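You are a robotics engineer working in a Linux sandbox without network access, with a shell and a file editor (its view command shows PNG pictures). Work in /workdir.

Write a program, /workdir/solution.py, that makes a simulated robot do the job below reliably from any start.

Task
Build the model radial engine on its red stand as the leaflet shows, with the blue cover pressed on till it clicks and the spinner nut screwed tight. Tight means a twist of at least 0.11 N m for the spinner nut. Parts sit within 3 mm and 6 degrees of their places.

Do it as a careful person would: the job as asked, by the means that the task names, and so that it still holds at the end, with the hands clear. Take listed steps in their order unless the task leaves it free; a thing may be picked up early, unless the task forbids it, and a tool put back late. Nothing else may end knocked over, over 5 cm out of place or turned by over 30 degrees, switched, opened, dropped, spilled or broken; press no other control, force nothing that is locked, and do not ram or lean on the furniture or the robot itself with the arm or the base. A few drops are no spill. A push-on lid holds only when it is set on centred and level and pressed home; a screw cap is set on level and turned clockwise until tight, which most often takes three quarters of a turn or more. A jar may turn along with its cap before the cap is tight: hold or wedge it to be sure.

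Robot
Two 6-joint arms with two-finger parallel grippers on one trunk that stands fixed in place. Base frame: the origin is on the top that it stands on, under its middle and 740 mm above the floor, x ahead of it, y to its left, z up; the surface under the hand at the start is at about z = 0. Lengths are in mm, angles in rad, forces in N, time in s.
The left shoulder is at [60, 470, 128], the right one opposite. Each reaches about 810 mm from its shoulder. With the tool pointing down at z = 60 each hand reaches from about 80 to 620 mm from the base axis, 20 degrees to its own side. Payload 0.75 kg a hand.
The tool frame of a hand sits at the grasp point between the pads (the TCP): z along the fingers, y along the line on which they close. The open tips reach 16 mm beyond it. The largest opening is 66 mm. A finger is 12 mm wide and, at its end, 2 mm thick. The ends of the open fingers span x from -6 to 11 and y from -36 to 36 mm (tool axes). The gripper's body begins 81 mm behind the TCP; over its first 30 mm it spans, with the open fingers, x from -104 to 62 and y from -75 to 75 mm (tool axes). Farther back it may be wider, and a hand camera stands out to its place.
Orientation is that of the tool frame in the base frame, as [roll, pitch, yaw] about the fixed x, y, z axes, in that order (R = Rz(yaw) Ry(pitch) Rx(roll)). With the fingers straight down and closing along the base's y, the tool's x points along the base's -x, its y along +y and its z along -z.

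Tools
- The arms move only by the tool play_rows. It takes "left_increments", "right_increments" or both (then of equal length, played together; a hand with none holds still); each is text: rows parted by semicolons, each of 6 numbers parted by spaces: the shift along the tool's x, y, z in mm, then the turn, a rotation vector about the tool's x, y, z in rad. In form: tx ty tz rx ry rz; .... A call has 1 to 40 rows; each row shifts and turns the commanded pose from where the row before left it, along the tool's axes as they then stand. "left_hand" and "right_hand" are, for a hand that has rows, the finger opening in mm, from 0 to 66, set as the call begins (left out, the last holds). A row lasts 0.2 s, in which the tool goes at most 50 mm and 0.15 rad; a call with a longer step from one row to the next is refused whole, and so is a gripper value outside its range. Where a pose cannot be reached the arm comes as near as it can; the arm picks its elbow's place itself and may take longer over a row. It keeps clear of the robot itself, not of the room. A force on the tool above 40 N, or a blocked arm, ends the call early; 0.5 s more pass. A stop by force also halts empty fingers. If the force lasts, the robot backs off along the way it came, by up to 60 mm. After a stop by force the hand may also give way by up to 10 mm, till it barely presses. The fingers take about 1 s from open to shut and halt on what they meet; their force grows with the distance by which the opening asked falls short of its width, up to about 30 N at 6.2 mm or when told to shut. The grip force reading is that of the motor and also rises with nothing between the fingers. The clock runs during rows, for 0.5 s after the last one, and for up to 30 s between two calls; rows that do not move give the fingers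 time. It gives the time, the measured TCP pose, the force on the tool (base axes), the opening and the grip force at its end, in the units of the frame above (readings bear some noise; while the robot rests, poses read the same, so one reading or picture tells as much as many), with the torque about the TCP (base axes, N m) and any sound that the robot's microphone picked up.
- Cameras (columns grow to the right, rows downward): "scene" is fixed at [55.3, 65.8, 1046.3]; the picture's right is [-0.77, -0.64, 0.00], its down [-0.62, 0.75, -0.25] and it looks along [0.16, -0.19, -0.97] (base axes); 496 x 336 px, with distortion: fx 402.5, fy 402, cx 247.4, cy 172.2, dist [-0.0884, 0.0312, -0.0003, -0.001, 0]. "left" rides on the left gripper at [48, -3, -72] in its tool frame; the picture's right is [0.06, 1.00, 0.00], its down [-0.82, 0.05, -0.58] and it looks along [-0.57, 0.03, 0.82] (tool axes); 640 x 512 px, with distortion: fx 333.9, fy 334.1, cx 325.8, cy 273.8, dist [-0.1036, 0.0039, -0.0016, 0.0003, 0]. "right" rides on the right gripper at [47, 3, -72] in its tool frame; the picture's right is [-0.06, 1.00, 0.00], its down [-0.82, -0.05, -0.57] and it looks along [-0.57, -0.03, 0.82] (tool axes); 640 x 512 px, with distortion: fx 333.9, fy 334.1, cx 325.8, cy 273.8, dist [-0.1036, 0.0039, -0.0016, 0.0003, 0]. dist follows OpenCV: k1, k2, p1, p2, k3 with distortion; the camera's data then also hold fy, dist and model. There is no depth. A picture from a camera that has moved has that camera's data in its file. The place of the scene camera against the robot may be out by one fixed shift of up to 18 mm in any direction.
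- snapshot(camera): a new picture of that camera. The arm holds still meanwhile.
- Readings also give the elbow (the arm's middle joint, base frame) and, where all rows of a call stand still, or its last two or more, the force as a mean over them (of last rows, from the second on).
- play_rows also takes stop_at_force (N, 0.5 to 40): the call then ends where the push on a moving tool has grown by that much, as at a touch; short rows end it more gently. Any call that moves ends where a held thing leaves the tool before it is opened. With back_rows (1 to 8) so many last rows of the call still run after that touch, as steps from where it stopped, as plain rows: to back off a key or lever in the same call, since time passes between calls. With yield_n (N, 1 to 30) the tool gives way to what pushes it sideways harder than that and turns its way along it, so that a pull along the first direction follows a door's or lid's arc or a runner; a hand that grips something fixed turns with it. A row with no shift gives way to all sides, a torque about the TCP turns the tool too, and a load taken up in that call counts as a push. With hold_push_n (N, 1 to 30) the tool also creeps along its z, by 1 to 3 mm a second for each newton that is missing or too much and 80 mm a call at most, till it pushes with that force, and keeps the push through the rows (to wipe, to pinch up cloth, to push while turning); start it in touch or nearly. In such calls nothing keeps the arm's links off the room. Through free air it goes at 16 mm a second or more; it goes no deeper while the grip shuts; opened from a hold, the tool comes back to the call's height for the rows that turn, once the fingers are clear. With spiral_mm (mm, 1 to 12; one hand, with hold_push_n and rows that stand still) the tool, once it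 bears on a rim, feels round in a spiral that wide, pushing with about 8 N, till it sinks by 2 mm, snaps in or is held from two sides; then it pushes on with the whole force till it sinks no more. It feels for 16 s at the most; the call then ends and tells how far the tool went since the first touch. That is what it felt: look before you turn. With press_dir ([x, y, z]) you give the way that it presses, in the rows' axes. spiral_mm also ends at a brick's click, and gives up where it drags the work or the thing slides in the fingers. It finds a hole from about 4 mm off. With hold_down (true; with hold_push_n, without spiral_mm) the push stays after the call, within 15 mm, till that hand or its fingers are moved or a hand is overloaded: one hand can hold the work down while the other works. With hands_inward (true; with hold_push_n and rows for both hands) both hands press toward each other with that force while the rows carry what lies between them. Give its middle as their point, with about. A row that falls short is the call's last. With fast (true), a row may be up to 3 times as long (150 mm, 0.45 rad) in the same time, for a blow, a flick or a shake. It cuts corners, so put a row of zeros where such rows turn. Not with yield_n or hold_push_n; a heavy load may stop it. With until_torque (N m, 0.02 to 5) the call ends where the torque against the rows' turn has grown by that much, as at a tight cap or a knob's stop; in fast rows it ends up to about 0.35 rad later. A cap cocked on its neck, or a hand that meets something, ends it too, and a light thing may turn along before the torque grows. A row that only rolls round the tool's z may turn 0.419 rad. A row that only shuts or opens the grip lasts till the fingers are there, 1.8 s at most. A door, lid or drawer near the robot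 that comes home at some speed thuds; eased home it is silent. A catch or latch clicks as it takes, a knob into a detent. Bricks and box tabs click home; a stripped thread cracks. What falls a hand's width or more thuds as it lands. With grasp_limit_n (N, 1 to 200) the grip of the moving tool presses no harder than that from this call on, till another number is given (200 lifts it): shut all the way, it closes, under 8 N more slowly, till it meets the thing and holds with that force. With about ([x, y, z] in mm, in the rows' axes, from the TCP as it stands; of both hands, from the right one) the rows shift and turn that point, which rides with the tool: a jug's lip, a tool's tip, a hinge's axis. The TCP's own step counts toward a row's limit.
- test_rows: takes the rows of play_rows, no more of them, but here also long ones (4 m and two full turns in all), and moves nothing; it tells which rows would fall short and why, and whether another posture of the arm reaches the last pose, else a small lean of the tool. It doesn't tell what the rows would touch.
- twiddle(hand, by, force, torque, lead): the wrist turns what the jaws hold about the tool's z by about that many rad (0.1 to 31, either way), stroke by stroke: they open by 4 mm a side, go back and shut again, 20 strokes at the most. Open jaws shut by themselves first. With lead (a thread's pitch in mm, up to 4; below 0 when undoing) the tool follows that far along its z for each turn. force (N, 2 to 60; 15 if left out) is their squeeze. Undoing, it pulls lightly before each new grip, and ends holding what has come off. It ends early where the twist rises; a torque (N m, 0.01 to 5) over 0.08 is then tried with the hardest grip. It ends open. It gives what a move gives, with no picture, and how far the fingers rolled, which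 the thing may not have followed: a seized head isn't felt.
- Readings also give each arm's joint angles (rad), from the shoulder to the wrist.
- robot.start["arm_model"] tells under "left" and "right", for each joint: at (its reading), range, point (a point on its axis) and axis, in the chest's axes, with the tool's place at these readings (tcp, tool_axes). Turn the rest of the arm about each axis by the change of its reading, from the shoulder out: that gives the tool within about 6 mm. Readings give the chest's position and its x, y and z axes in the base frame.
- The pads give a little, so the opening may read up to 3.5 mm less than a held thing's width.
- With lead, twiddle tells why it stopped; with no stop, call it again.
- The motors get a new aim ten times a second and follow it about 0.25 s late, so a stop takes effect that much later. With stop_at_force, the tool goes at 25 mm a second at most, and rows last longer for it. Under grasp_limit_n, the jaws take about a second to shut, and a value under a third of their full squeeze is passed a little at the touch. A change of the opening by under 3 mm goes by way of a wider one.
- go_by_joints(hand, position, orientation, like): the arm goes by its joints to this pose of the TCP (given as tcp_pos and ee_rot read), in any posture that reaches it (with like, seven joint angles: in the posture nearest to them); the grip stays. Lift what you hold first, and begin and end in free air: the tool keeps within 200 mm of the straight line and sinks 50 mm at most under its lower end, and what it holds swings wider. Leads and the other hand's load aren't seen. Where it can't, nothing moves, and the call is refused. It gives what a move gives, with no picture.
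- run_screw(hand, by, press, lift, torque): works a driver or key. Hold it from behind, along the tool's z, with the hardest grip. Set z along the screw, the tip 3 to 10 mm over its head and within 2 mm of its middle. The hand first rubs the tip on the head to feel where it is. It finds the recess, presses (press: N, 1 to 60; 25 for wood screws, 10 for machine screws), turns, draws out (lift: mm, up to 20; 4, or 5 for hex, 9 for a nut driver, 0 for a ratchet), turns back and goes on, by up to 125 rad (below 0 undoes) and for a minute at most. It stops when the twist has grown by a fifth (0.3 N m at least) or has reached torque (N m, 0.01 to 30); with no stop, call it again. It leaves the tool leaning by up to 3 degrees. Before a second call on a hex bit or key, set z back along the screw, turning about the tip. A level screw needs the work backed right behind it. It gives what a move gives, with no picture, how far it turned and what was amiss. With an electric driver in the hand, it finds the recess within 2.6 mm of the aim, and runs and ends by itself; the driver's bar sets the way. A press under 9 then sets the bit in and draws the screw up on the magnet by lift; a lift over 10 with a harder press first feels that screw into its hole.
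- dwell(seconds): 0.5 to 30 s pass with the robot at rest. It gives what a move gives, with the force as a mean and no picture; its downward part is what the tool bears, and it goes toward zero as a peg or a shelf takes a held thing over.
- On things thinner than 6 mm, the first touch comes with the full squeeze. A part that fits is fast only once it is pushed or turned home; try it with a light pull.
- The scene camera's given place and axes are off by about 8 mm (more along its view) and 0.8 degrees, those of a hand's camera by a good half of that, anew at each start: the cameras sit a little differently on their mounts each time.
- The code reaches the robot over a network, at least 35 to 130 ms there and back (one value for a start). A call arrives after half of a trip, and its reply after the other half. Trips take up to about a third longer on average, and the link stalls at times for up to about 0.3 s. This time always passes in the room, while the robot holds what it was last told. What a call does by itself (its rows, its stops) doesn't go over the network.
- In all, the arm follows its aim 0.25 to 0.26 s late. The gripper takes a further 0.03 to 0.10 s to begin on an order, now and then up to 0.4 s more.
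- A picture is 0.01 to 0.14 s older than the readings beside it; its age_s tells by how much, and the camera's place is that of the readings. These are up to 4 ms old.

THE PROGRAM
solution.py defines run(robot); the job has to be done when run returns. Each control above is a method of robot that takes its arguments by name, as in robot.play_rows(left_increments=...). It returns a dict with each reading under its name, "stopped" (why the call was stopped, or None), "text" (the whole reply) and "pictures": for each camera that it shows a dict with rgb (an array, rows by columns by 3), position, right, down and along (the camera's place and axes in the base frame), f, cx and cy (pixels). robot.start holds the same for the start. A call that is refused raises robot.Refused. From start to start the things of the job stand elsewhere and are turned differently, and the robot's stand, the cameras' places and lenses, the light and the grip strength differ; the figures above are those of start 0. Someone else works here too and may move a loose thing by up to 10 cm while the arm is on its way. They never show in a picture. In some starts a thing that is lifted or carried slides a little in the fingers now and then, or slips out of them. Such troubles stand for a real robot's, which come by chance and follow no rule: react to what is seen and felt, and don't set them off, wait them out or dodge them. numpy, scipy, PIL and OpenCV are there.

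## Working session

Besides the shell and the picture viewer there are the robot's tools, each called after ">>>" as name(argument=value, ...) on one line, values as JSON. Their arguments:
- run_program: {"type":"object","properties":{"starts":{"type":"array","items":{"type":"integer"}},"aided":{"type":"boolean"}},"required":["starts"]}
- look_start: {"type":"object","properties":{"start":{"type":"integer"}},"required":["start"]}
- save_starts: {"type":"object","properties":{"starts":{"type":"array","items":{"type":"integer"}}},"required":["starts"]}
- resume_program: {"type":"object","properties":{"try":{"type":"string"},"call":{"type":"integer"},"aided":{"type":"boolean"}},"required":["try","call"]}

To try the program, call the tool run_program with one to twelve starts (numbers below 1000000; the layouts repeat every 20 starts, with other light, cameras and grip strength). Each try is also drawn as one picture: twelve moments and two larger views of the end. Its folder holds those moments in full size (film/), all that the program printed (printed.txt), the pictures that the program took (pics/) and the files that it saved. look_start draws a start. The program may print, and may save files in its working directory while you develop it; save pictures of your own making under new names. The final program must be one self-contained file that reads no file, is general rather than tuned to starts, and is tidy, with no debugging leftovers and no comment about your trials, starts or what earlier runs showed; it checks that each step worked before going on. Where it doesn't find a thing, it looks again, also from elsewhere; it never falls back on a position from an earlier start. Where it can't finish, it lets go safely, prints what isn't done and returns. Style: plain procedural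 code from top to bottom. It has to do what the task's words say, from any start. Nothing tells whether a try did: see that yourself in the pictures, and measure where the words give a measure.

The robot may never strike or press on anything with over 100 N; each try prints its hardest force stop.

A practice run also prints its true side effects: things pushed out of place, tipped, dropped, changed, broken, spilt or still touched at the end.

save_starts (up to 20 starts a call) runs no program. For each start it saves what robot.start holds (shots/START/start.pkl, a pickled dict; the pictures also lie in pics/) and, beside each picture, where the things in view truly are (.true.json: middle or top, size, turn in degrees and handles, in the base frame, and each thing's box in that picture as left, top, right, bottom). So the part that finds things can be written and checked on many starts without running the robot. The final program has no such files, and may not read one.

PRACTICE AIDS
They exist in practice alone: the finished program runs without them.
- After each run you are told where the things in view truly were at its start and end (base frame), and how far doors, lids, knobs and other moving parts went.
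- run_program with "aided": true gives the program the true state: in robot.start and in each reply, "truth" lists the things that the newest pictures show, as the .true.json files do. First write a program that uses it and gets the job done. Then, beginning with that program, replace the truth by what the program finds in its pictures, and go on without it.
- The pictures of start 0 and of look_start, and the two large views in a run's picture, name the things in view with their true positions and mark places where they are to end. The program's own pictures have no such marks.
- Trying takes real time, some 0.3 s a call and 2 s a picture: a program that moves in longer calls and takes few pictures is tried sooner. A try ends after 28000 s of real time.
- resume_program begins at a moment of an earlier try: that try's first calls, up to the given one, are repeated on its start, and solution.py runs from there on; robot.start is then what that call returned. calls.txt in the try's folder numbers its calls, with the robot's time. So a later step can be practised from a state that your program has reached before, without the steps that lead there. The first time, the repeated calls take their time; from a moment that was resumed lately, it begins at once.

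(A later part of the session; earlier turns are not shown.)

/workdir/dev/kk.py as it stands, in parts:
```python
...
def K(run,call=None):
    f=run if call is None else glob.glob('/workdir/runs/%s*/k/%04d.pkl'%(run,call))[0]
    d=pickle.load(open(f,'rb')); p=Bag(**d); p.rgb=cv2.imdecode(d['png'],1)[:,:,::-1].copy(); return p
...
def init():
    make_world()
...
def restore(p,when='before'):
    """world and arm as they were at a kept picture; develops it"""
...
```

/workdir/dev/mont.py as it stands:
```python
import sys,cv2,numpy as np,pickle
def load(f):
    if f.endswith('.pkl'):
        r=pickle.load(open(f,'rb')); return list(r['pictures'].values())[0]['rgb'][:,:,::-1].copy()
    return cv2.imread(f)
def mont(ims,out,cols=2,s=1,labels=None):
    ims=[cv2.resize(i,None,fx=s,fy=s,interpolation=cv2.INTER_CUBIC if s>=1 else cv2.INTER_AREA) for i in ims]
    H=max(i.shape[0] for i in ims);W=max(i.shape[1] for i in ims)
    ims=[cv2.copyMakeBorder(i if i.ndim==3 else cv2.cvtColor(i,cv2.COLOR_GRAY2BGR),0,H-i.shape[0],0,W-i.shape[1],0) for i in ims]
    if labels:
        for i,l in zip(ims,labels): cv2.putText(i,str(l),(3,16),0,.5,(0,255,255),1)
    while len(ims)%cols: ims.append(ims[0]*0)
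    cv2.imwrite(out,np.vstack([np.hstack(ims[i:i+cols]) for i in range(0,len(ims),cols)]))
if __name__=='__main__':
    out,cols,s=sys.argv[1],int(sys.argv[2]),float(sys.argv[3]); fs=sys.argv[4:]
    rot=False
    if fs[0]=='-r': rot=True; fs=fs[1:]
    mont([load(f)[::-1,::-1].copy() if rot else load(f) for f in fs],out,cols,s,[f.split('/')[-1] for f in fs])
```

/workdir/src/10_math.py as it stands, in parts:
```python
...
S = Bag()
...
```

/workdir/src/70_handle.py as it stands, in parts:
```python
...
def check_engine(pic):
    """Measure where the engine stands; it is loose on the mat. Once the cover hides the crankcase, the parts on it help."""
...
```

```bash
cd /workdir; cat src/10_math.py src/15_shapes.py; cat dev/xr.py; cat /tmp/sum.py
```

```text
import re
from itertools import product
from types import SimpleNamespace as Bag

import cv2
import numpy as np
from scipy.ndimage import map_coordinates
from scipy.optimize import least_squares
from scipy.spatial import ConvexHull
from scipy.spatial.transform import Rotation

DEG = np.pi / 180
UP = np.array([0., 0., 1.])
S = Bag()
RANDOM = np.random.default_rng(0)


class Trouble(Exception):
    """A step did not work out."""


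class Refusal(Trouble):
    """The robot did not take a call."""


# ---------------------------------------------------------------- poses (4 x 4, mm)

def pose(R=np.eye(3), p=(0, 0, 0)):
    T = np.zeros(np.broadcast_shapes(np.shape(R)[:-2], np.shape(p)[:-1]) + (4, 4))
    T[..., :3, :3], T[..., :3, 3], T[..., 3, 3] = R, p, 1
    return T


def shift(x=0., y=0., z=0.):
    return pose(p=(x, y, z))


def turn(x=0., y=0., z=0.):
    return pose(cv2.Rodrigues(np.array([x, y, z], float))[0])


def inv(T):
    R = np.swapaxes(T[..., :3, :3], -1, -2)
    return pose(R, -(R @ T[..., :3, 3:])[..., 0])


def rotvec(R):
    return Rotation.from_matrix(R[..., :3, :3]).as_rotvec()


def apply(T, X):
    """Points moved by one pose, or a row of points for each of many poses."""
    return np.asarray(X, float) @ np.swapaxes(T[..., :3, :3], -1, -2) + (T[:3, 3] if T.ndim == 2 else T[..., None, :3, 3])


def nudged(T, d):
    """T shifted by d[:3] and turned about its own origin by d[3:], both in outer axes."""
    return pose(Rotation.from_rotvec(d[..., 3:]).as_matrix() @ T[..., :3, :3], T[..., :3, 3] + d[..., :3])


def difference(A, B):
    """The d with nudged(B, d) = A."""
    return np.concatenate([(A - B)[..., :3, 3], rotvec(A @ inv(B))], -1)


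def norm(v):
    return np.linalg.norm(v, axis=-1)


def unit(v):
    return v / np.maximum(norm(v), 1e-9)[..., None]


def wrap(a, period=2 * np.pi):
    return (a + period / 2) % period - period / 2


def heading(T):
    return np.arctan2(T[..., 1, 0], T[..., 0, 0])


def tilt(T):
    return np.arccos(np.clip(T[..., 2, 2], -1, 1))


def circle(radius, z, n=24):
    a = np.arange(n) * 2 * np.pi / n
    return np.c_[radius * np.cos(a), radius * np.sin(a), np.full(n, float(z))]


def upright(yaw=0., lean=0.):
    """Tool pointing down with its camera looking towards yaw; lean > 0 makes the view steeper."""
    return turn(z=yaw) @ turn(y=np.pi + lean)


# ---------------------------------------------------------------- arm kinematics

SHOULDER = np.array([60., 470., 128.])
UPPER, CRANK, FOREARM, TOOL = 300., 59.5, 300., 199.75
LOWEST = np.array([-2.95, -1.7, .42, -2.9, .25, -2.95])
HIGHEST = np.array([2.95, 1.15, 2.9, 2.9, 2.13, 2.95])


def hinge(angle, i, j):
    R = np.zeros(np.shape(angle) + (3, 3)) + np.eye(3)
    R[..., i, i] = R[..., j, j] = np.cos(angle)
    R[..., j, i], R[..., i, j] = np.sin(angle), -np.sin(angle)
    return R


def forward(arm, q):
    """Tool pose in the base frame for one set of joint angles or for many."""
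    q = np.moveaxis(np.asarray(q, float), -1, 0)
    R = hinge(q[0], 0, 1) @ hinge(q[1], 2, 0)
    p = arm.shoulder + R @ [CRANK, 0, UPPER]
    R = R @ hinge(q[2], 2, 0)
    p = p + R[..., 2] * FOREARM
    R = R @ hinge(q[3], 0, 1) @ hinge(q[4], 2, 0) @ hinge(q[5], 0, 1)
    return pose(R, p + R[..., 2] * TOOL)


def inverse(arm, T):
    """Joint angles for tool poses in the base frame; a stretched arm where they are too far."""
    x, y, z = np.moveaxis(T[..., :3, 3] - T[..., :3, 2] * TOOL - arm.shoulder, -1, 0)
    upper, crank = np.hypot(UPPER, CRANK), np.arctan2(CRANK, UPPER)
    bend = np.arccos(np.clip((x * x + y * y + z * z - upper ** 2 - FOREARM ** 2) / (2 * upper * FOREARM), -1, 1))
    waist, elbow = np.arctan2(y, x), bend + crank
    lift = np.arctan2(np.hypot(x, y), z) - crank - np.arctan2(FOREARM * np.sin(bend), upper + FOREARM * np.cos(bend))
    M = np.swapaxes(hinge(waist, 0, 1) @ hinge(lift + elbow, 2, 0), -1, -2) @ T[..., :3, :3]
    return np.stack([waist, lift, elbow, np.arctan2(M[..., 1, 2], M[..., 0, 2]),
                     np.arccos(np.clip(M[..., 2, 2], -1, 1)), np.arctan2(M[..., 2, 1], -M[..., 2, 0])], -1)


def stretch(q):
    """Horizontal distance from shoulder to wrist, in metres."""
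    q = np.asarray(q)
    return (UPPER * np.sin(q[..., 1]) + CRANK * np.cos(q[..., 1])
            + FOREARM * np.sin(q[..., 1] + q[..., 2])) / 1000


def joint_errors(arm, q):
    """What the true joint angles have beyond their readings."""
    return arm.zero + arm.drift + np.multiply.outer(stretch(q) - .45, [0, arm.flex, 0, 0, 0, 0])


def tool_at(arm, q=None):
    """True tool pose in the work frame, whose origin lies under the middle of the stand."""
    q = arm.q if q is None else np.asarray(q)
    return arm.base @ forward(arm, q + joint_errors(arm, q))


def joints_for(arm, T):
    q = inverse(arm, inv(arm.base) @ T)
    return q - joint_errors(arm, q - arm.zero)


def in_range(q):
    return np.all((q >= LOWEST) & (q <= HIGHEST), -1)


# ---------------------------------------------------------------- shapes

SECTOR = 2 * np.pi / 7
SHAFT_TOP = 135.
FAR = 14.


def solid(corners, triangles, distance, paint, T=np.eye(4)):
    """A piece of a shape: its mesh, wound outwards, its signed distance and its colour."""
    return Bag(corners=apply(T, corners), triangles=np.array(triangles), paint=paint,
               distance=lambda X: distance(apply(inv(T), X)))


def hull(corners, paint, T=np.eye(4)):
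    corners = np.array(corners, float)
    convex = ConvexHull(corners)
    planes, triangles = convex.equations, convex.simplices
    a, b, c = corners[triangles.T]
    inwards = np.sum(np.cross(b - a, c - a) * planes[:, :3], 1) < 0
    triangles = np.where(inwards[:, None], triangles[:, ::-1], triangles)
    return solid(corners, triangles, lambda X: (X @ planes[:, :3].T + planes[:, 3]).max(-1), paint, T)


def prism(outline, low, high, paint, T=np.eye(4)):
    return hull([(x, y, z) for x, y, *_ in outline for z in (low, high)], paint, T)


def box(xs, ys, zs, paint, T=np.eye(4)):
    return prism([(x, y) for x in xs for y in ys], *zs, paint, T)


def lathe(profile, paint, T=np.eye(4)):
    """A body turned about z; its profile of (r, z) runs anticlockwise."""
    a = np.array(profile, float)
    b = np.roll(a, -1, 0)
    n = int(np.clip(12 * np.sqrt(a[:, 0].max()), 16, 80))
    i, j = [m.ravel() for m in np.mgrid[:len(a), :n]]
    quads = np.c_[i * n + j, i * n + (j + 1) % n, (i + 1) % len(a) * n + (j + 1) % n, (i + 1) % len(a) * n + j]

    def distance(X):
        p = np.stack([np.hypot(X[..., 0], X[..., 1]) + 1e-6, X[..., 2]], -1)
        nearest, inside = np.inf, False
        for c, d in zip(a, b - a):
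            e = p - c
            if c[0] or d[0]:
                nearest = np.minimum(nearest, norm(e - np.clip(e @ d / (d @ d), 0, 1)[..., None] * d))
            inside = inside ^ (((e[..., 1] >= 0) != (e[..., 1] >= d[1])) & ((e[..., 0] * d[1] - e[..., 1] * d[0]) * d[1] < 0))
        return np.where(inside, -nearest, nearest)

    return solid(np.vstack([circle(r, z, n) for r, z in a]), np.vstack([quads[:, :3], quads[:, [0, 2, 3]]]), distance, paint, T)


def tube(inner, outer, low, high, paint, T=np.eye(4)):
    return lathe([(inner, low), (outer, low), (outer, high), (inner, high)], paint, T)


def rod(a, b, radius, paint):
    d = np.array(b, float) - a
    return tube(0, radius, 0, norm(d), paint, shift(*a) @ turn(z=np.arctan2(d[1], d[0])) @ turn(y=np.arccos(unit(d)[2])))


def spread(weights, count):
    """count indices, spread evenly over the weights, and how far into its own weight each one lies."""
    total = np.cumsum(weights)
    at = (np.arange(count) + .5) * total[-1] / count
    index = np.searchsorted(total, at)
    return index, (total[index] - at) / weights[index]


def skin_and_edges(piece, density):
    """Points on the faces (point, normal) and on the edges (point, direction, both faces' normals)."""
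    a, b, c = piece.corners[piece.triangles.T]
    area = norm(np.cross(b - a, c - a)) / 2
    normals, real = unit(np.cross(b - a, c - a)), np.nonzero(area > 1e-6)[0]
    i, u = spread(area, int(area.sum() * density) + 8)
    u, v = np.sqrt(u)[:, None], (np.arange(len(i)) * .618034 % 1)[:, None]
    skin = np.stack([a[i] + u * ((1 - v) * (b - a)[i] + v * (c - a)[i]), normals[i]], 1)
    owner = {(t[k], t[k - 1]): f for f, t in zip(real, piece.triangles[real].tolist()) for k in range(3)}
    m, n, f, g = np.array([(m, n, f, owner[n, m]) for (m, n), f in owner.items()
                           if m < n and (n, m) in owner and normals[f] @ normals[owner[n, m]] < .9999]).T
    d = piece.corners[n] - piece.corners[m]
    i, u = spread(norm(d), int(norm(d).sum() * np.sqrt(density)) + 8)
    return skin, np.stack([piece.corners[m[i]] + u[:, None] * d[i], unit(d[i]), normals[f[i]], normals[g[i]]], 1)


def shape(pieces, density=.6, headings=1, **facts):
    """Pieces joined: points on the faces and edges that lie bare, and a grid of signed distances."""
    corners = np.vstack([p.corners for p in pieces])
    low = np.floor(corners.min(0) - FAR)
    field = np.full(np.int32(corners.max(0) + FAR + 2 - low), FAR, np.float32)
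    for p in pieces:
        cells = tuple(slice(int(a), int(b)) for a, b in zip(p.corners.min(0) - FAR - low, p.corners.max(0) + FAR + 1 - low))
        field[cells] = np.minimum(field[cells], p.distance(np.moveaxis(np.mgrid[cells], 0, -1) + low))

    skins, edges, paints = [], [], []
    for piece in pieces:
        def bare(X):
            return np.min([p.distance(X) for p in pieces if p is not piece] + [np.ones(len(X))], 0) > .02

        skin, edge = skin_and_edges(piece, density)
        X, _, a, b = np.moveaxis(edge, 1, 0)
        X, aside = X + .1 * unit(a + b), .3 * unit(a - b) * (np.sum(a * b, 1) < .9)[:, None]
        skins.append(skin[bare(skin[:, 0] + .3 * skin[:, 1])])
        edges.append(edge[bare(X + aside) & bare(X - aside)])
        paints += [piece.paint] * len(skins[-1])
    skin, normals = np.moveaxis(np.vstack(skins), 1, 0)
    return Bag(field=field, low=low, skin=skin, normals=normals, paints=np.array(paints), edges=np.vstack(edges),
               corners=corners[ConvexHull(corners).vertices], radius=norm(corners).max(), middle=(corners.min(0) + corners.max(0)) / 2,
               headings=headings, **facts)


def distance_to(kind, X):
    """Signed distance from points in a shape's own frame to that shape, FAR at the most."""
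    return map_coordinates(kind.field, np.moveaxis(X - kind.low, -1, 0), order=1, cval=FAR)


def cylinder_pieces():
    pieces = [box((-28.6, -24.4), (-8, 8), (-9, 8.8), 'steel'), box((-24.6, -17.9), (-5.1, 5.1), (-9, 8.8), 'steel'),
              tube(0, 11.5, -18.1, 10.6, 'black', turn(y=np.pi / 2)), box((10.6, 22.4), (-12.2, 12.2), (-12, 11.6), 'steel')]
    for s in (-1, 1):
        pieces += [box((18.9, 28), (4 * s, 10.5 * s), (5.6, 16), 'black'), rod((-17.7, 3 * s, 13.4), (21, 7.5 * s, 15), .8, 'steel')]
    return pieces


def crankcase_pieces():
    pieces = [lathe([(0, 11), (70, 11), (70, 20), (67, 23), (0, 23)], 'red'), tube(0, 33, 43, 48, 'steel'), tube(0, 20, 23, 43, 'black'),
              prism(circle(24.3 / np.cos(SECTOR / 2), 0, 7), 47, 67, 'steel', turn(z=SECTOR / 2)),
              tube(0, 5, 66, 106, 'steel'), tube(0, 3, 105, SHAFT_TOP, 'steel')]
    for k in range(7):
        pieces.append(prism([(24, 9), (31.9, 9), (29.8, 14.4), (26.9, 19.3), (22, 13.1)], 47, 67, 'steel', turn(z=k * SECTOR)))
        pieces += [box((30, 32.5), (6 * s, 9.2 * s), (47, 67), 'steel', turn(z=k * SECTOR)) for s in (-1, 1)]
    for k in (.5, 2.5, 4.5, 5.5):
        pieces += [box((43, 63), (-4, 4), (22, 33), 'black', turn(z=k * SECTOR)), box((43, 50), (-4, 4), (22, 44), 'black', turn(z=k * SECTOR))]
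    return pieces


def propeller_pieces():
    stations = [(10, 5.6, 4.8, 35), (22, 6.3, 4.3, 35), (36, 9.2, 3.4, 30), (52, 11.6, 2.8, 24), (72, 12.8, 2.3, 19),
                (98, 11.6, 1.8, 14), (115, 8.9, 1.5, 12), (127, 5.5, 1.1, 11), (135, 1, .5, 10)]
    sections = [apply(shift(x, 0, 6) @ turn(x=pitch * DEG) @ turn(y=np.pi / 2), circle(1, 0, 12) * [thick, wide, 0])
                for x, wide, thick, pitch in stations]
    return [tube(3.6, 12.9, 0, 12, 'wood')] + [hull(np.vstack(pair), 'wood', turn(z=a)) for pair in zip(sections, sections[1:]) for a in (0, np.pi)]


def make_kinds():
    """The kit. Round parts have their origin in the middle of their underside."""
    level, flipped = [np.eye(4)], [turn(x=np.pi)]
    on_side = [turn(z=a * DEG) @ turn(y=np.pi / 2) for a in range(0, 360, 30)]
    rolls = [[turn(z=a) @ turn(x=roll * DEG) for a in (0, np.pi)] for roll in (0, 90, -90, 180)]
    cover = [(5.3, 0), (31.9, 0), (31.9, 6.8), (15.9, 7), (15.9, 18.6), (14.9, 19.6), (5.3, 19.6)]
    housing = [(5.2, 0), (16.7, 0), (16.4, 5), (15.3, 10), (13.05, 14.7), (10.1, 18.4), (5.2, 18.4)]
    nut = [(0, 0), (12.8, 0), (12.8, 10.2), (11.3, 10.2), (10.8, 13), (9.2, 17.5), (5.5, 21.8), (2, 23.7), (0, 24)]
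    kinds = Bag(
        fingertips=shape([hull((FINGER[:2].reshape(-1, 3) + [0, 33, 0]) * [1, side, 1], 'black') for side in (-1, 1)], name='fingertips'),
        crankcase=shape(crankcase_pieces(), .4, name='crankcase'),
        exhaust=shape([lathe(circle(5, 0, 20)[:, :2] + [56.5, 5], 'copper')], .3, name='exhaust ring', lies=level, odd_lies=[]),
        cylinder=shape(cylinder_pieces(), name='finned cylinder', headings=12, lies=sum(rolls[:3], []),
                       odd_lies=rolls[3] + [turn(z=a * DEG) @ turn(y=-np.pi / 2) for a in range(0, 360, 30)]),
        cover=shape([lathe(cover, 'blue')], name='blue cover', lies=level, odd_lies=flipped),
        ignition=shape([tube(16.9, 22.4, 0, 9.5, 'brass')], name='ignition ring', lies=level, odd_lies=[]),
        housing=shape([lathe(housing, 'steel')], name='gear housing', lies=level, odd_lies=flipped + on_side),
        propeller=shape(propeller_pieces(), .3, name='wooden propeller', headings=45, lies=level, odd_lies=[]),
        spacer=shape([lathe([(3.6, 0), (11.45, 0), (11.4, 8), (3.6, 8)], 'black')], name='hub spacer', lies=level, odd_lies=on_side[:6]),
        nut=shape([lathe(nut, 'brass')], name='spinner nut', lies=level, odd_lies=on_side))
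    kinds.housing.paints[np.abs(kinds.housing.normals[:, 2]) < .9] = 'shiny'
    return kinds


FINGERTIP, PADS = np.array([3.1, 0, 16]), np.array([3., 0, 10])
FINGER = np.array([[(x, y, z) for x in xs for y in ys] for xs, ys, z in (
    ((-1.9, 8.1), (.2, 1.8), 16), ((-9.3, 13.5), (1.8, 11.4), -9), ((-24, 24), (4, 28), -50), ((-30, 30), (5, 40), -81))], float)


def make_hand():
    """Points on a finger, and on the gripper's body and the wrist, in tool axes."""
    tip, root = hull(FINGER[:2].reshape(-1, 3), ''), hull(FINGER[1:].reshape(-1, 3), '')
    finger = [skin_and_edges(piece, density)[which][:, 0]
              for piece, which, density in ((tip, 0, .1), (tip, 1, .3), (root, 0, .012), (root, 1, .02))]
    body = [box((-45, 30), (-75, 75), (-111, -81), ''), box((30, 64), (-22, 22), (-110, -68), ''),
            box((-120, -45), (-32, 32), (-145, -92), ''), box((-45, 45), (-40, 40), (-240, -111), '')]
    return np.vstack(finger), np.vstack([points[:, 0] for piece in body for points in skin_and_edges(piece, .004)])
def _then():
    nut = S.parts['nut'][0]; nut.pose = shift(0, -150, 20); lose(nut); _D.calls = 555
    take_readings(S.robot.start)
    for a in S.arms: a.aim, a.aim_known, a.grip = a.q, False, OPEN
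resume_from('025_start110', max(int(f[:4]) for f in _os.listdir('/workdir/runs/025_start110/st') if f[0] == '0'), _then)
import sys,glob,re
for d in sorted(glob.glob('/workdir/runs/%s_*'%sys.argv[1])):
    L=open(d+'/dbg.txt').read().splitlines()
    out=[]
    for l in L:
        m=re.match(r'\[(\d+) +\d+\] *(.*)',l)
        if not m: out.append(l[:150]); continue
        t=m[2]
        if t.startswith(('TROUBLE','GIVEN','STUCK','REFUSED','CLEARING','WIDE')) or (t.startswith('reply') and "{'heard': 'snap'}" not in t):
            t=t.replace('TROUBLE the ','!').replace('finned ','').replace('reply play_rows ','R:')
            out.append('%s:%s'%(m[1],t[:75] if not t.startswith('WIDE') else 'WIDE'))
    tw=[float(re.search(r'twist (-?[\d.]+)',l)[1]) for l in L if '  twist' in l][-5:]
    print(d.split('start')[1],L[-1][:24],'slid',sum('SLID' in l for l in L),'parks',sum('MOVE' in l and ' park ' in l for l in L),'tw',tw and sorted(tw)[2],'|',' | '.join(out))
```

```bash
cd /workdir; cat dev/kk.py | head -80; cat py; ls runs | tail -15; grep STATE runs/029_start126/dbg.txt | tail -3; tail -5 runs/029_start126/dbg.txt | cut -c1-200; df -h . | tail -1
```

```text
"""tools for the pictures kept by debug builds"""
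import sys,glob,pickle,os
sys.path.insert(0,'/workdir/dev')
_src=''.join(open(f).read() for f in sorted(glob.glob('/workdir/src/[0-9]*.py')))
exec(compile(_src,'src','exec'))
from mont import mont
np.set_printoptions(precision=2, suppress=True, linewidth=190)
QUIET=[False]
def dbg(*a):
    if not QUIET[0]: print(*a)
def keep(*a): pass
def truth_near(*a): return ''
def told(T, ref=None):
    d = difference(T, np.eye(4) if ref is None else ref)
    if ref is None and tilt(T) < 1: d[3:] = np.r_[rotvec(T @ turn(z=-heading(T)))[:2], heading(T)]
    return '(%.1f %.1f %.1f | %.1f %.1f %.1f)' % (*d[:3], *d[3:] / DEG)
def K(run,call=None):
    f=run if call is None else glob.glob('/workdir/runs/%s*/k/%04d.pkl'%(run,call))[0]
    d=pickle.load(open(f,'rb')); p=Bag(**d); p.rgb=cv2.imdecode(d['png'],1)[:,:,::-1].copy(); return p
def calls(run): return [int(os.path.basename(f)[:4]) for f in sorted(glob.glob('/workdir/runs/%s*/k/*.pkl'%run))]
def bgr(p,gamma=.75): return (255*(np.clip(p.rgb,0,255)/255)**gamma).astype('u1')[:,:,::-1].copy()
def zoom(p,X,half,s,lines=(),gamma=.75,flip=True,pts=(),uv=None):
    u,v=project(p,np.array(X,float)) if uv is None else uv; u0,v0=int(u-half),int(v-half)
    M=np.array([[s,0,-u0*s+(s-1)/2],[0,s,-v0*s+(s-1)/2]],float)
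    im=cv2.warpAffine(bgr(p,gamma),M,(int(2*half*s),int(2*half*s)),flags=cv2.INTER_CUBIC)
    return over(p,im,M,lines,pts,flip)
def over(p,im,M,lines,pts,flip):
    for L in lines:
        col=(0,255,255)
        if isinstance(L,tuple): L,col=L
        uv=project(p,np.array(L,float))@M[:,:2].T+M[:,2]
        cv2.polylines(im,[np.int32(np.clip(uv,-1e5,1e5)*16)],False,col,1,cv2.LINE_AA,4)
    for L in pts:
        col=(0,0,255)
        if isinstance(L,tuple): L,col=L
        L=np.array(L,float)
        for uv in (project(p,L) if L.shape[1]==3 else L)@M[:,:2].T+M[:,2]:
            cv2.circle(im,tuple(np.int32(np.clip(uv,-1e5,1e5)*16).tolist()),8,col,-1,cv2.LINE_AA,4)
    return im[::-1,::-1].copy() if flip else im
def full(p,lines=(),pts=(),gamma=.75,flip=True): return over(p,bgr(p,gamma),np.eye(3)[:2],lines,pts,flip)
def circ(c,r,z,n=64):
    a=np.linspace(0,2*np.pi,n+1); return np.c_[c[0]+r*np.cos(a),c[1]+r*np.sin(a),np.full(n+1,z)]
def plane(p,O,U,V,ur,vr,s,gamma=.7,step=5):
    us=np.arange(ur[0],ur[1],1/s); vs=np.arange(vr[1],vr[0],-1/s)
    X=np.array(O,float)+us[None,:,None]*np.array(U,float)+vs[:,None,None]*np.array(V,float)
    uv=project(p,X).astype('f4')
    im=cv2.remap(bgr(p,gamma),uv[...,0],uv[...,1],cv2.INTER_CUBIC)
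    if step:
      for u in range(int(np.ceil(ur[0]/step))*step,int(ur[1])+1,step):
        for v in range(int(np.ceil(vr[0]/step))*step,int(vr[1])+1,step):
            cv2.circle(im,(int(round((u-ur[0])*s)),int(round((vr[1]-v)*s))),1,(0,0,255),-1)
        cv2.putText(im,str(u),(int((u-ur[0])*s)-8,im.shape[0]-3),0,.35,(0,255,255),1)
      for v in range(int(np.ceil(vr[0]/step))*step,int(vr[1])+1,step): cv2.putText(im,str(v),(1,int((vr[1]-v)*s)+4),0,.35,(0,255,255),1)
    return im
if __name__=='__main__' and sys.argv[0].endswith('kk.py'):
    run=sys.argv[1]; cs=[int(c) for c in sys.argv[4:]] or calls(run)
    mont([full(K(run,c)) for c in cs],'/workdir/v/a.png',int(sys.argv[2]),float(sys.argv[3]),cs)
def old_pics():
    out={}
    for k,p in pickle.load(open('/workdir/dev/pics4.pkl','rb')).items():
        out[k]=Bag(rgb=np.float32(p['rgb']),K=p['K'],dist=p['D'],camera=pose(p['R'],p['c']),truth=p.get('truth'))
    return out
RUNS=sorted(os.path.basename(d) for d in glob.glob('/workdir/runs/01[01]_start*'))
def init():
    make_world()
def centre_of(run):
    n=int(run.split('start')[1])%20
    l=[l for l in open('/workdir/truth_all.txt') if 'crankcase' in l][n]
    return np.array([float(v) for v in l.split('[')[1].split(',')[:2]]+[0])
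def kind_named(n): return ([k for k in vars(S.kinds).values() if k.name==n] or [None])[0]
def truth_of(p,C):
    out=[]
    for t in p.truth:
        k=kind_named(t['name'])
        if k is None or k is S.kinds.crankcase: continue
        mid=(k.corners.min(0)+k.corners.max(0))/2
        out.append(Bag(kind=k,centre=np.array(t['centre'])-C,yaw=t['yaw']*DEG,tilt=t['tilt']*DEG,mid=mid,pose=shift(*(np.array(t['centre'])-C))@turn(z=t['yaw']*DEG)@shift(*-mid)))
    return out
def load(run,tag=None):
    out=[]
#!/bin/bash
cd /workdir/dev; PYTHONPATH=/workdir/dev:$PYTHONPATH OMP_NUM_THREADS=1 OPENBLAS_NUM_THREADS=1 exec python3 "$@"
026_start119
027_start119
028_start110
029_start126
029_start127
029_start128
029_start129
029_start130
029_start131
029_start132
029_start133
029_start134
029_start135
029_start137
029_start139
[255  420] STATE cylinder 4 cpu 51
[280  457] STATE cover 0 cpu 55
[324  529] STATE ignition 0 cpu 64
[332  549]    at grip [-1.03 -0.34  0.28]
[333  551]    shut 43.7 32.7
[337  556]    in hand  (1.6 -0.2 -0.3 | 0.2 -0.2 -0.1) 0.67 0.69 [0.55 0.56 0.58] w 43.7 T:+0 +1 +0 z61 y-90 t1 E0 0 0
[340  562]    in hand  (1.8 0.0 -1.1 | 0.1 0.2 0.1) 0.74 0.65 [0.6 0.6 0.6] w 43.7 T:-1 +0 -1 z148 y-87 t1 E0 0 0
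[340  562] END cpu 67
/dev/vda        252G  5.7G   76G   7% /
```

```bash
cd /workdir; sed -n 80,130p dev/kk.py; cat > /tmp/g.py <<'E'
from kk import *
init()
S.cover_fast=True
p=K('029_start126',340)
arm=restore(p)
print(type(arm))
try:
    check_engine(p)
except Exception as e:
    import traceback; traceback.print_exc()
E
./py /tmp/g.py
```

```text
    out=[]
    for c in calls(run):
        d=pickle.load(open('/workdir/runs/%s/k/%04d.pkl'%(run,c),'rb'))
        if tag is None or d['tag'].startswith(tag):
            p=K(run,c); p.run=run
            p.hand=Bag(lens=Bag(K=p.K,dist=p.dist,size=(512,640)),mount=p.mount,name=p.arm)
            p.free=past_fingers(p.hand,p.width); out.append(p)
    return out
MATC=np.float32([62,95,76])
def prep(P):
    for arm in ('left','right'):
        m=[np.median(p.rgb[(p.green>0)&(p.free>0)],0) for p in P if p.arm==arm and p.tag=='survey' and ((p.green>0)&(p.free>0)).sum()>5000]
        for p in P:
            if p.arm==arm:
                p.mat=np.median(m,0); p.tones=cv2.GaussianBlur(p.rgb,(0,0),.6)*np.float32(MATC/p.mat); p.things=[]
    return P
def drawfit(p,thing,T,half=None,size=380,extra=()):
    X,a=outline(thing.kind,apply(inv(T),p.camera[:3,3]),500); X=apply(T,X); sh=unobstructed(p,X,thing,S.things)
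    c=apply(T,(thing.kind.corners.min(0)+thing.kind.corners.max(0))/2)
    half=half or int(min(thing.kind.radius,70)*1.25*334/norm(c-p.camera[:3,3]))
    u,v=project(p,c); s=size/2/half; M=np.array([[s,0,-(u-half)*s],[0,s,-(v-half)*s]])
    im=cv2.warpAffine(bgr(p,.65),M,(size,size),flags=cv2.INTER_CUBIC)
    for Y,col in [(X[sh],(0,255,255))]+list(extra):
      for uv in project(p,Y)@M[:,:2].T+M[:,2]: cv2.circle(im,tuple(np.int32(np.clip(uv,-1e4,1e4)*16).tolist()),9,col,-1,cv2.LINE_AA,4)
    return im[::-1,::-1].copy()
def close_sets(run):
    P=prep(load(run)); C=centre_of(run); out=[]
    for tag in dict.fromkeys(p.tag for p in P if p.tag.startswith('close')):
        ps=[p for p in P if p.tag==tag]; name=' '.join(tag.split()[1:-2]); xy=np.array(tag.split()[-2:],float)
        tr=[t for t in truth_of(ps[-1],C) if t.kind.name==name and norm(t.pose[:2,3]-xy)<6]
        if tr: out.append((tr[0],ps))
    return P,out
def restore(p,when='before'):
    """world and arm as they were at a kept picture; develops it"""
    if not hasattr(S,'kinds'): make_world()
    for t,d in zip(S.things,getattr(p,when)): vars(t).update({k:(v.copy() if isinstance(v,np.ndarray) else v) for k,v in d.items()})
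    side=1 if p.arm=='left' else -1
    arm=Bag(name=p.arm,side=side,shoulder=SHOULDER*[1,side,1],drift=np.zeros(6),given_mount=p.given,lens=Bag(K=p.K,dist=p.dist,size=(512,640)),green=p.green,q=p.q,width=p.width)
    set_model(arm,p.model); arm.drift=joints_for(arm,p.camera@inv(arm.mount))-p.q
    arm.load=([t for t in S.things if t.held] or [None])[0]
    p.free=past_fingers(arm,p.width); rgb=p.rgb; develop(arm,p); p.rgb=rgb
    S.arms=[arm]
    return arm
def true_off(p,kind,T,C):
    c=apply(T,kind.middle); same=[(np.array(t['centre'])-C,t['yaw'],t['tilt']) for t in p.truth if t['name']==kind.name]
    if not same: return None
    x,yaw,tl=min(same,key=lambda s:norm(s[0]-c)); return x-c,wrap(yaw-heading(T)/DEG,360),tl
def C_of(run):
    for c in calls(run)[:12]:
        for t in K(run,c).truth:
            if t['name']=='engine project board': return np.r_[t['centre'][:2],0]+[38,0,0]
<class 'types.SimpleNamespace'>
   engine (0.8 0.5 0.5 | 0.1 -0.2 -0.0) 0.47 969 grid [ 1.21  0.17 -0.19 -0.03  0.24 -0.02]
```

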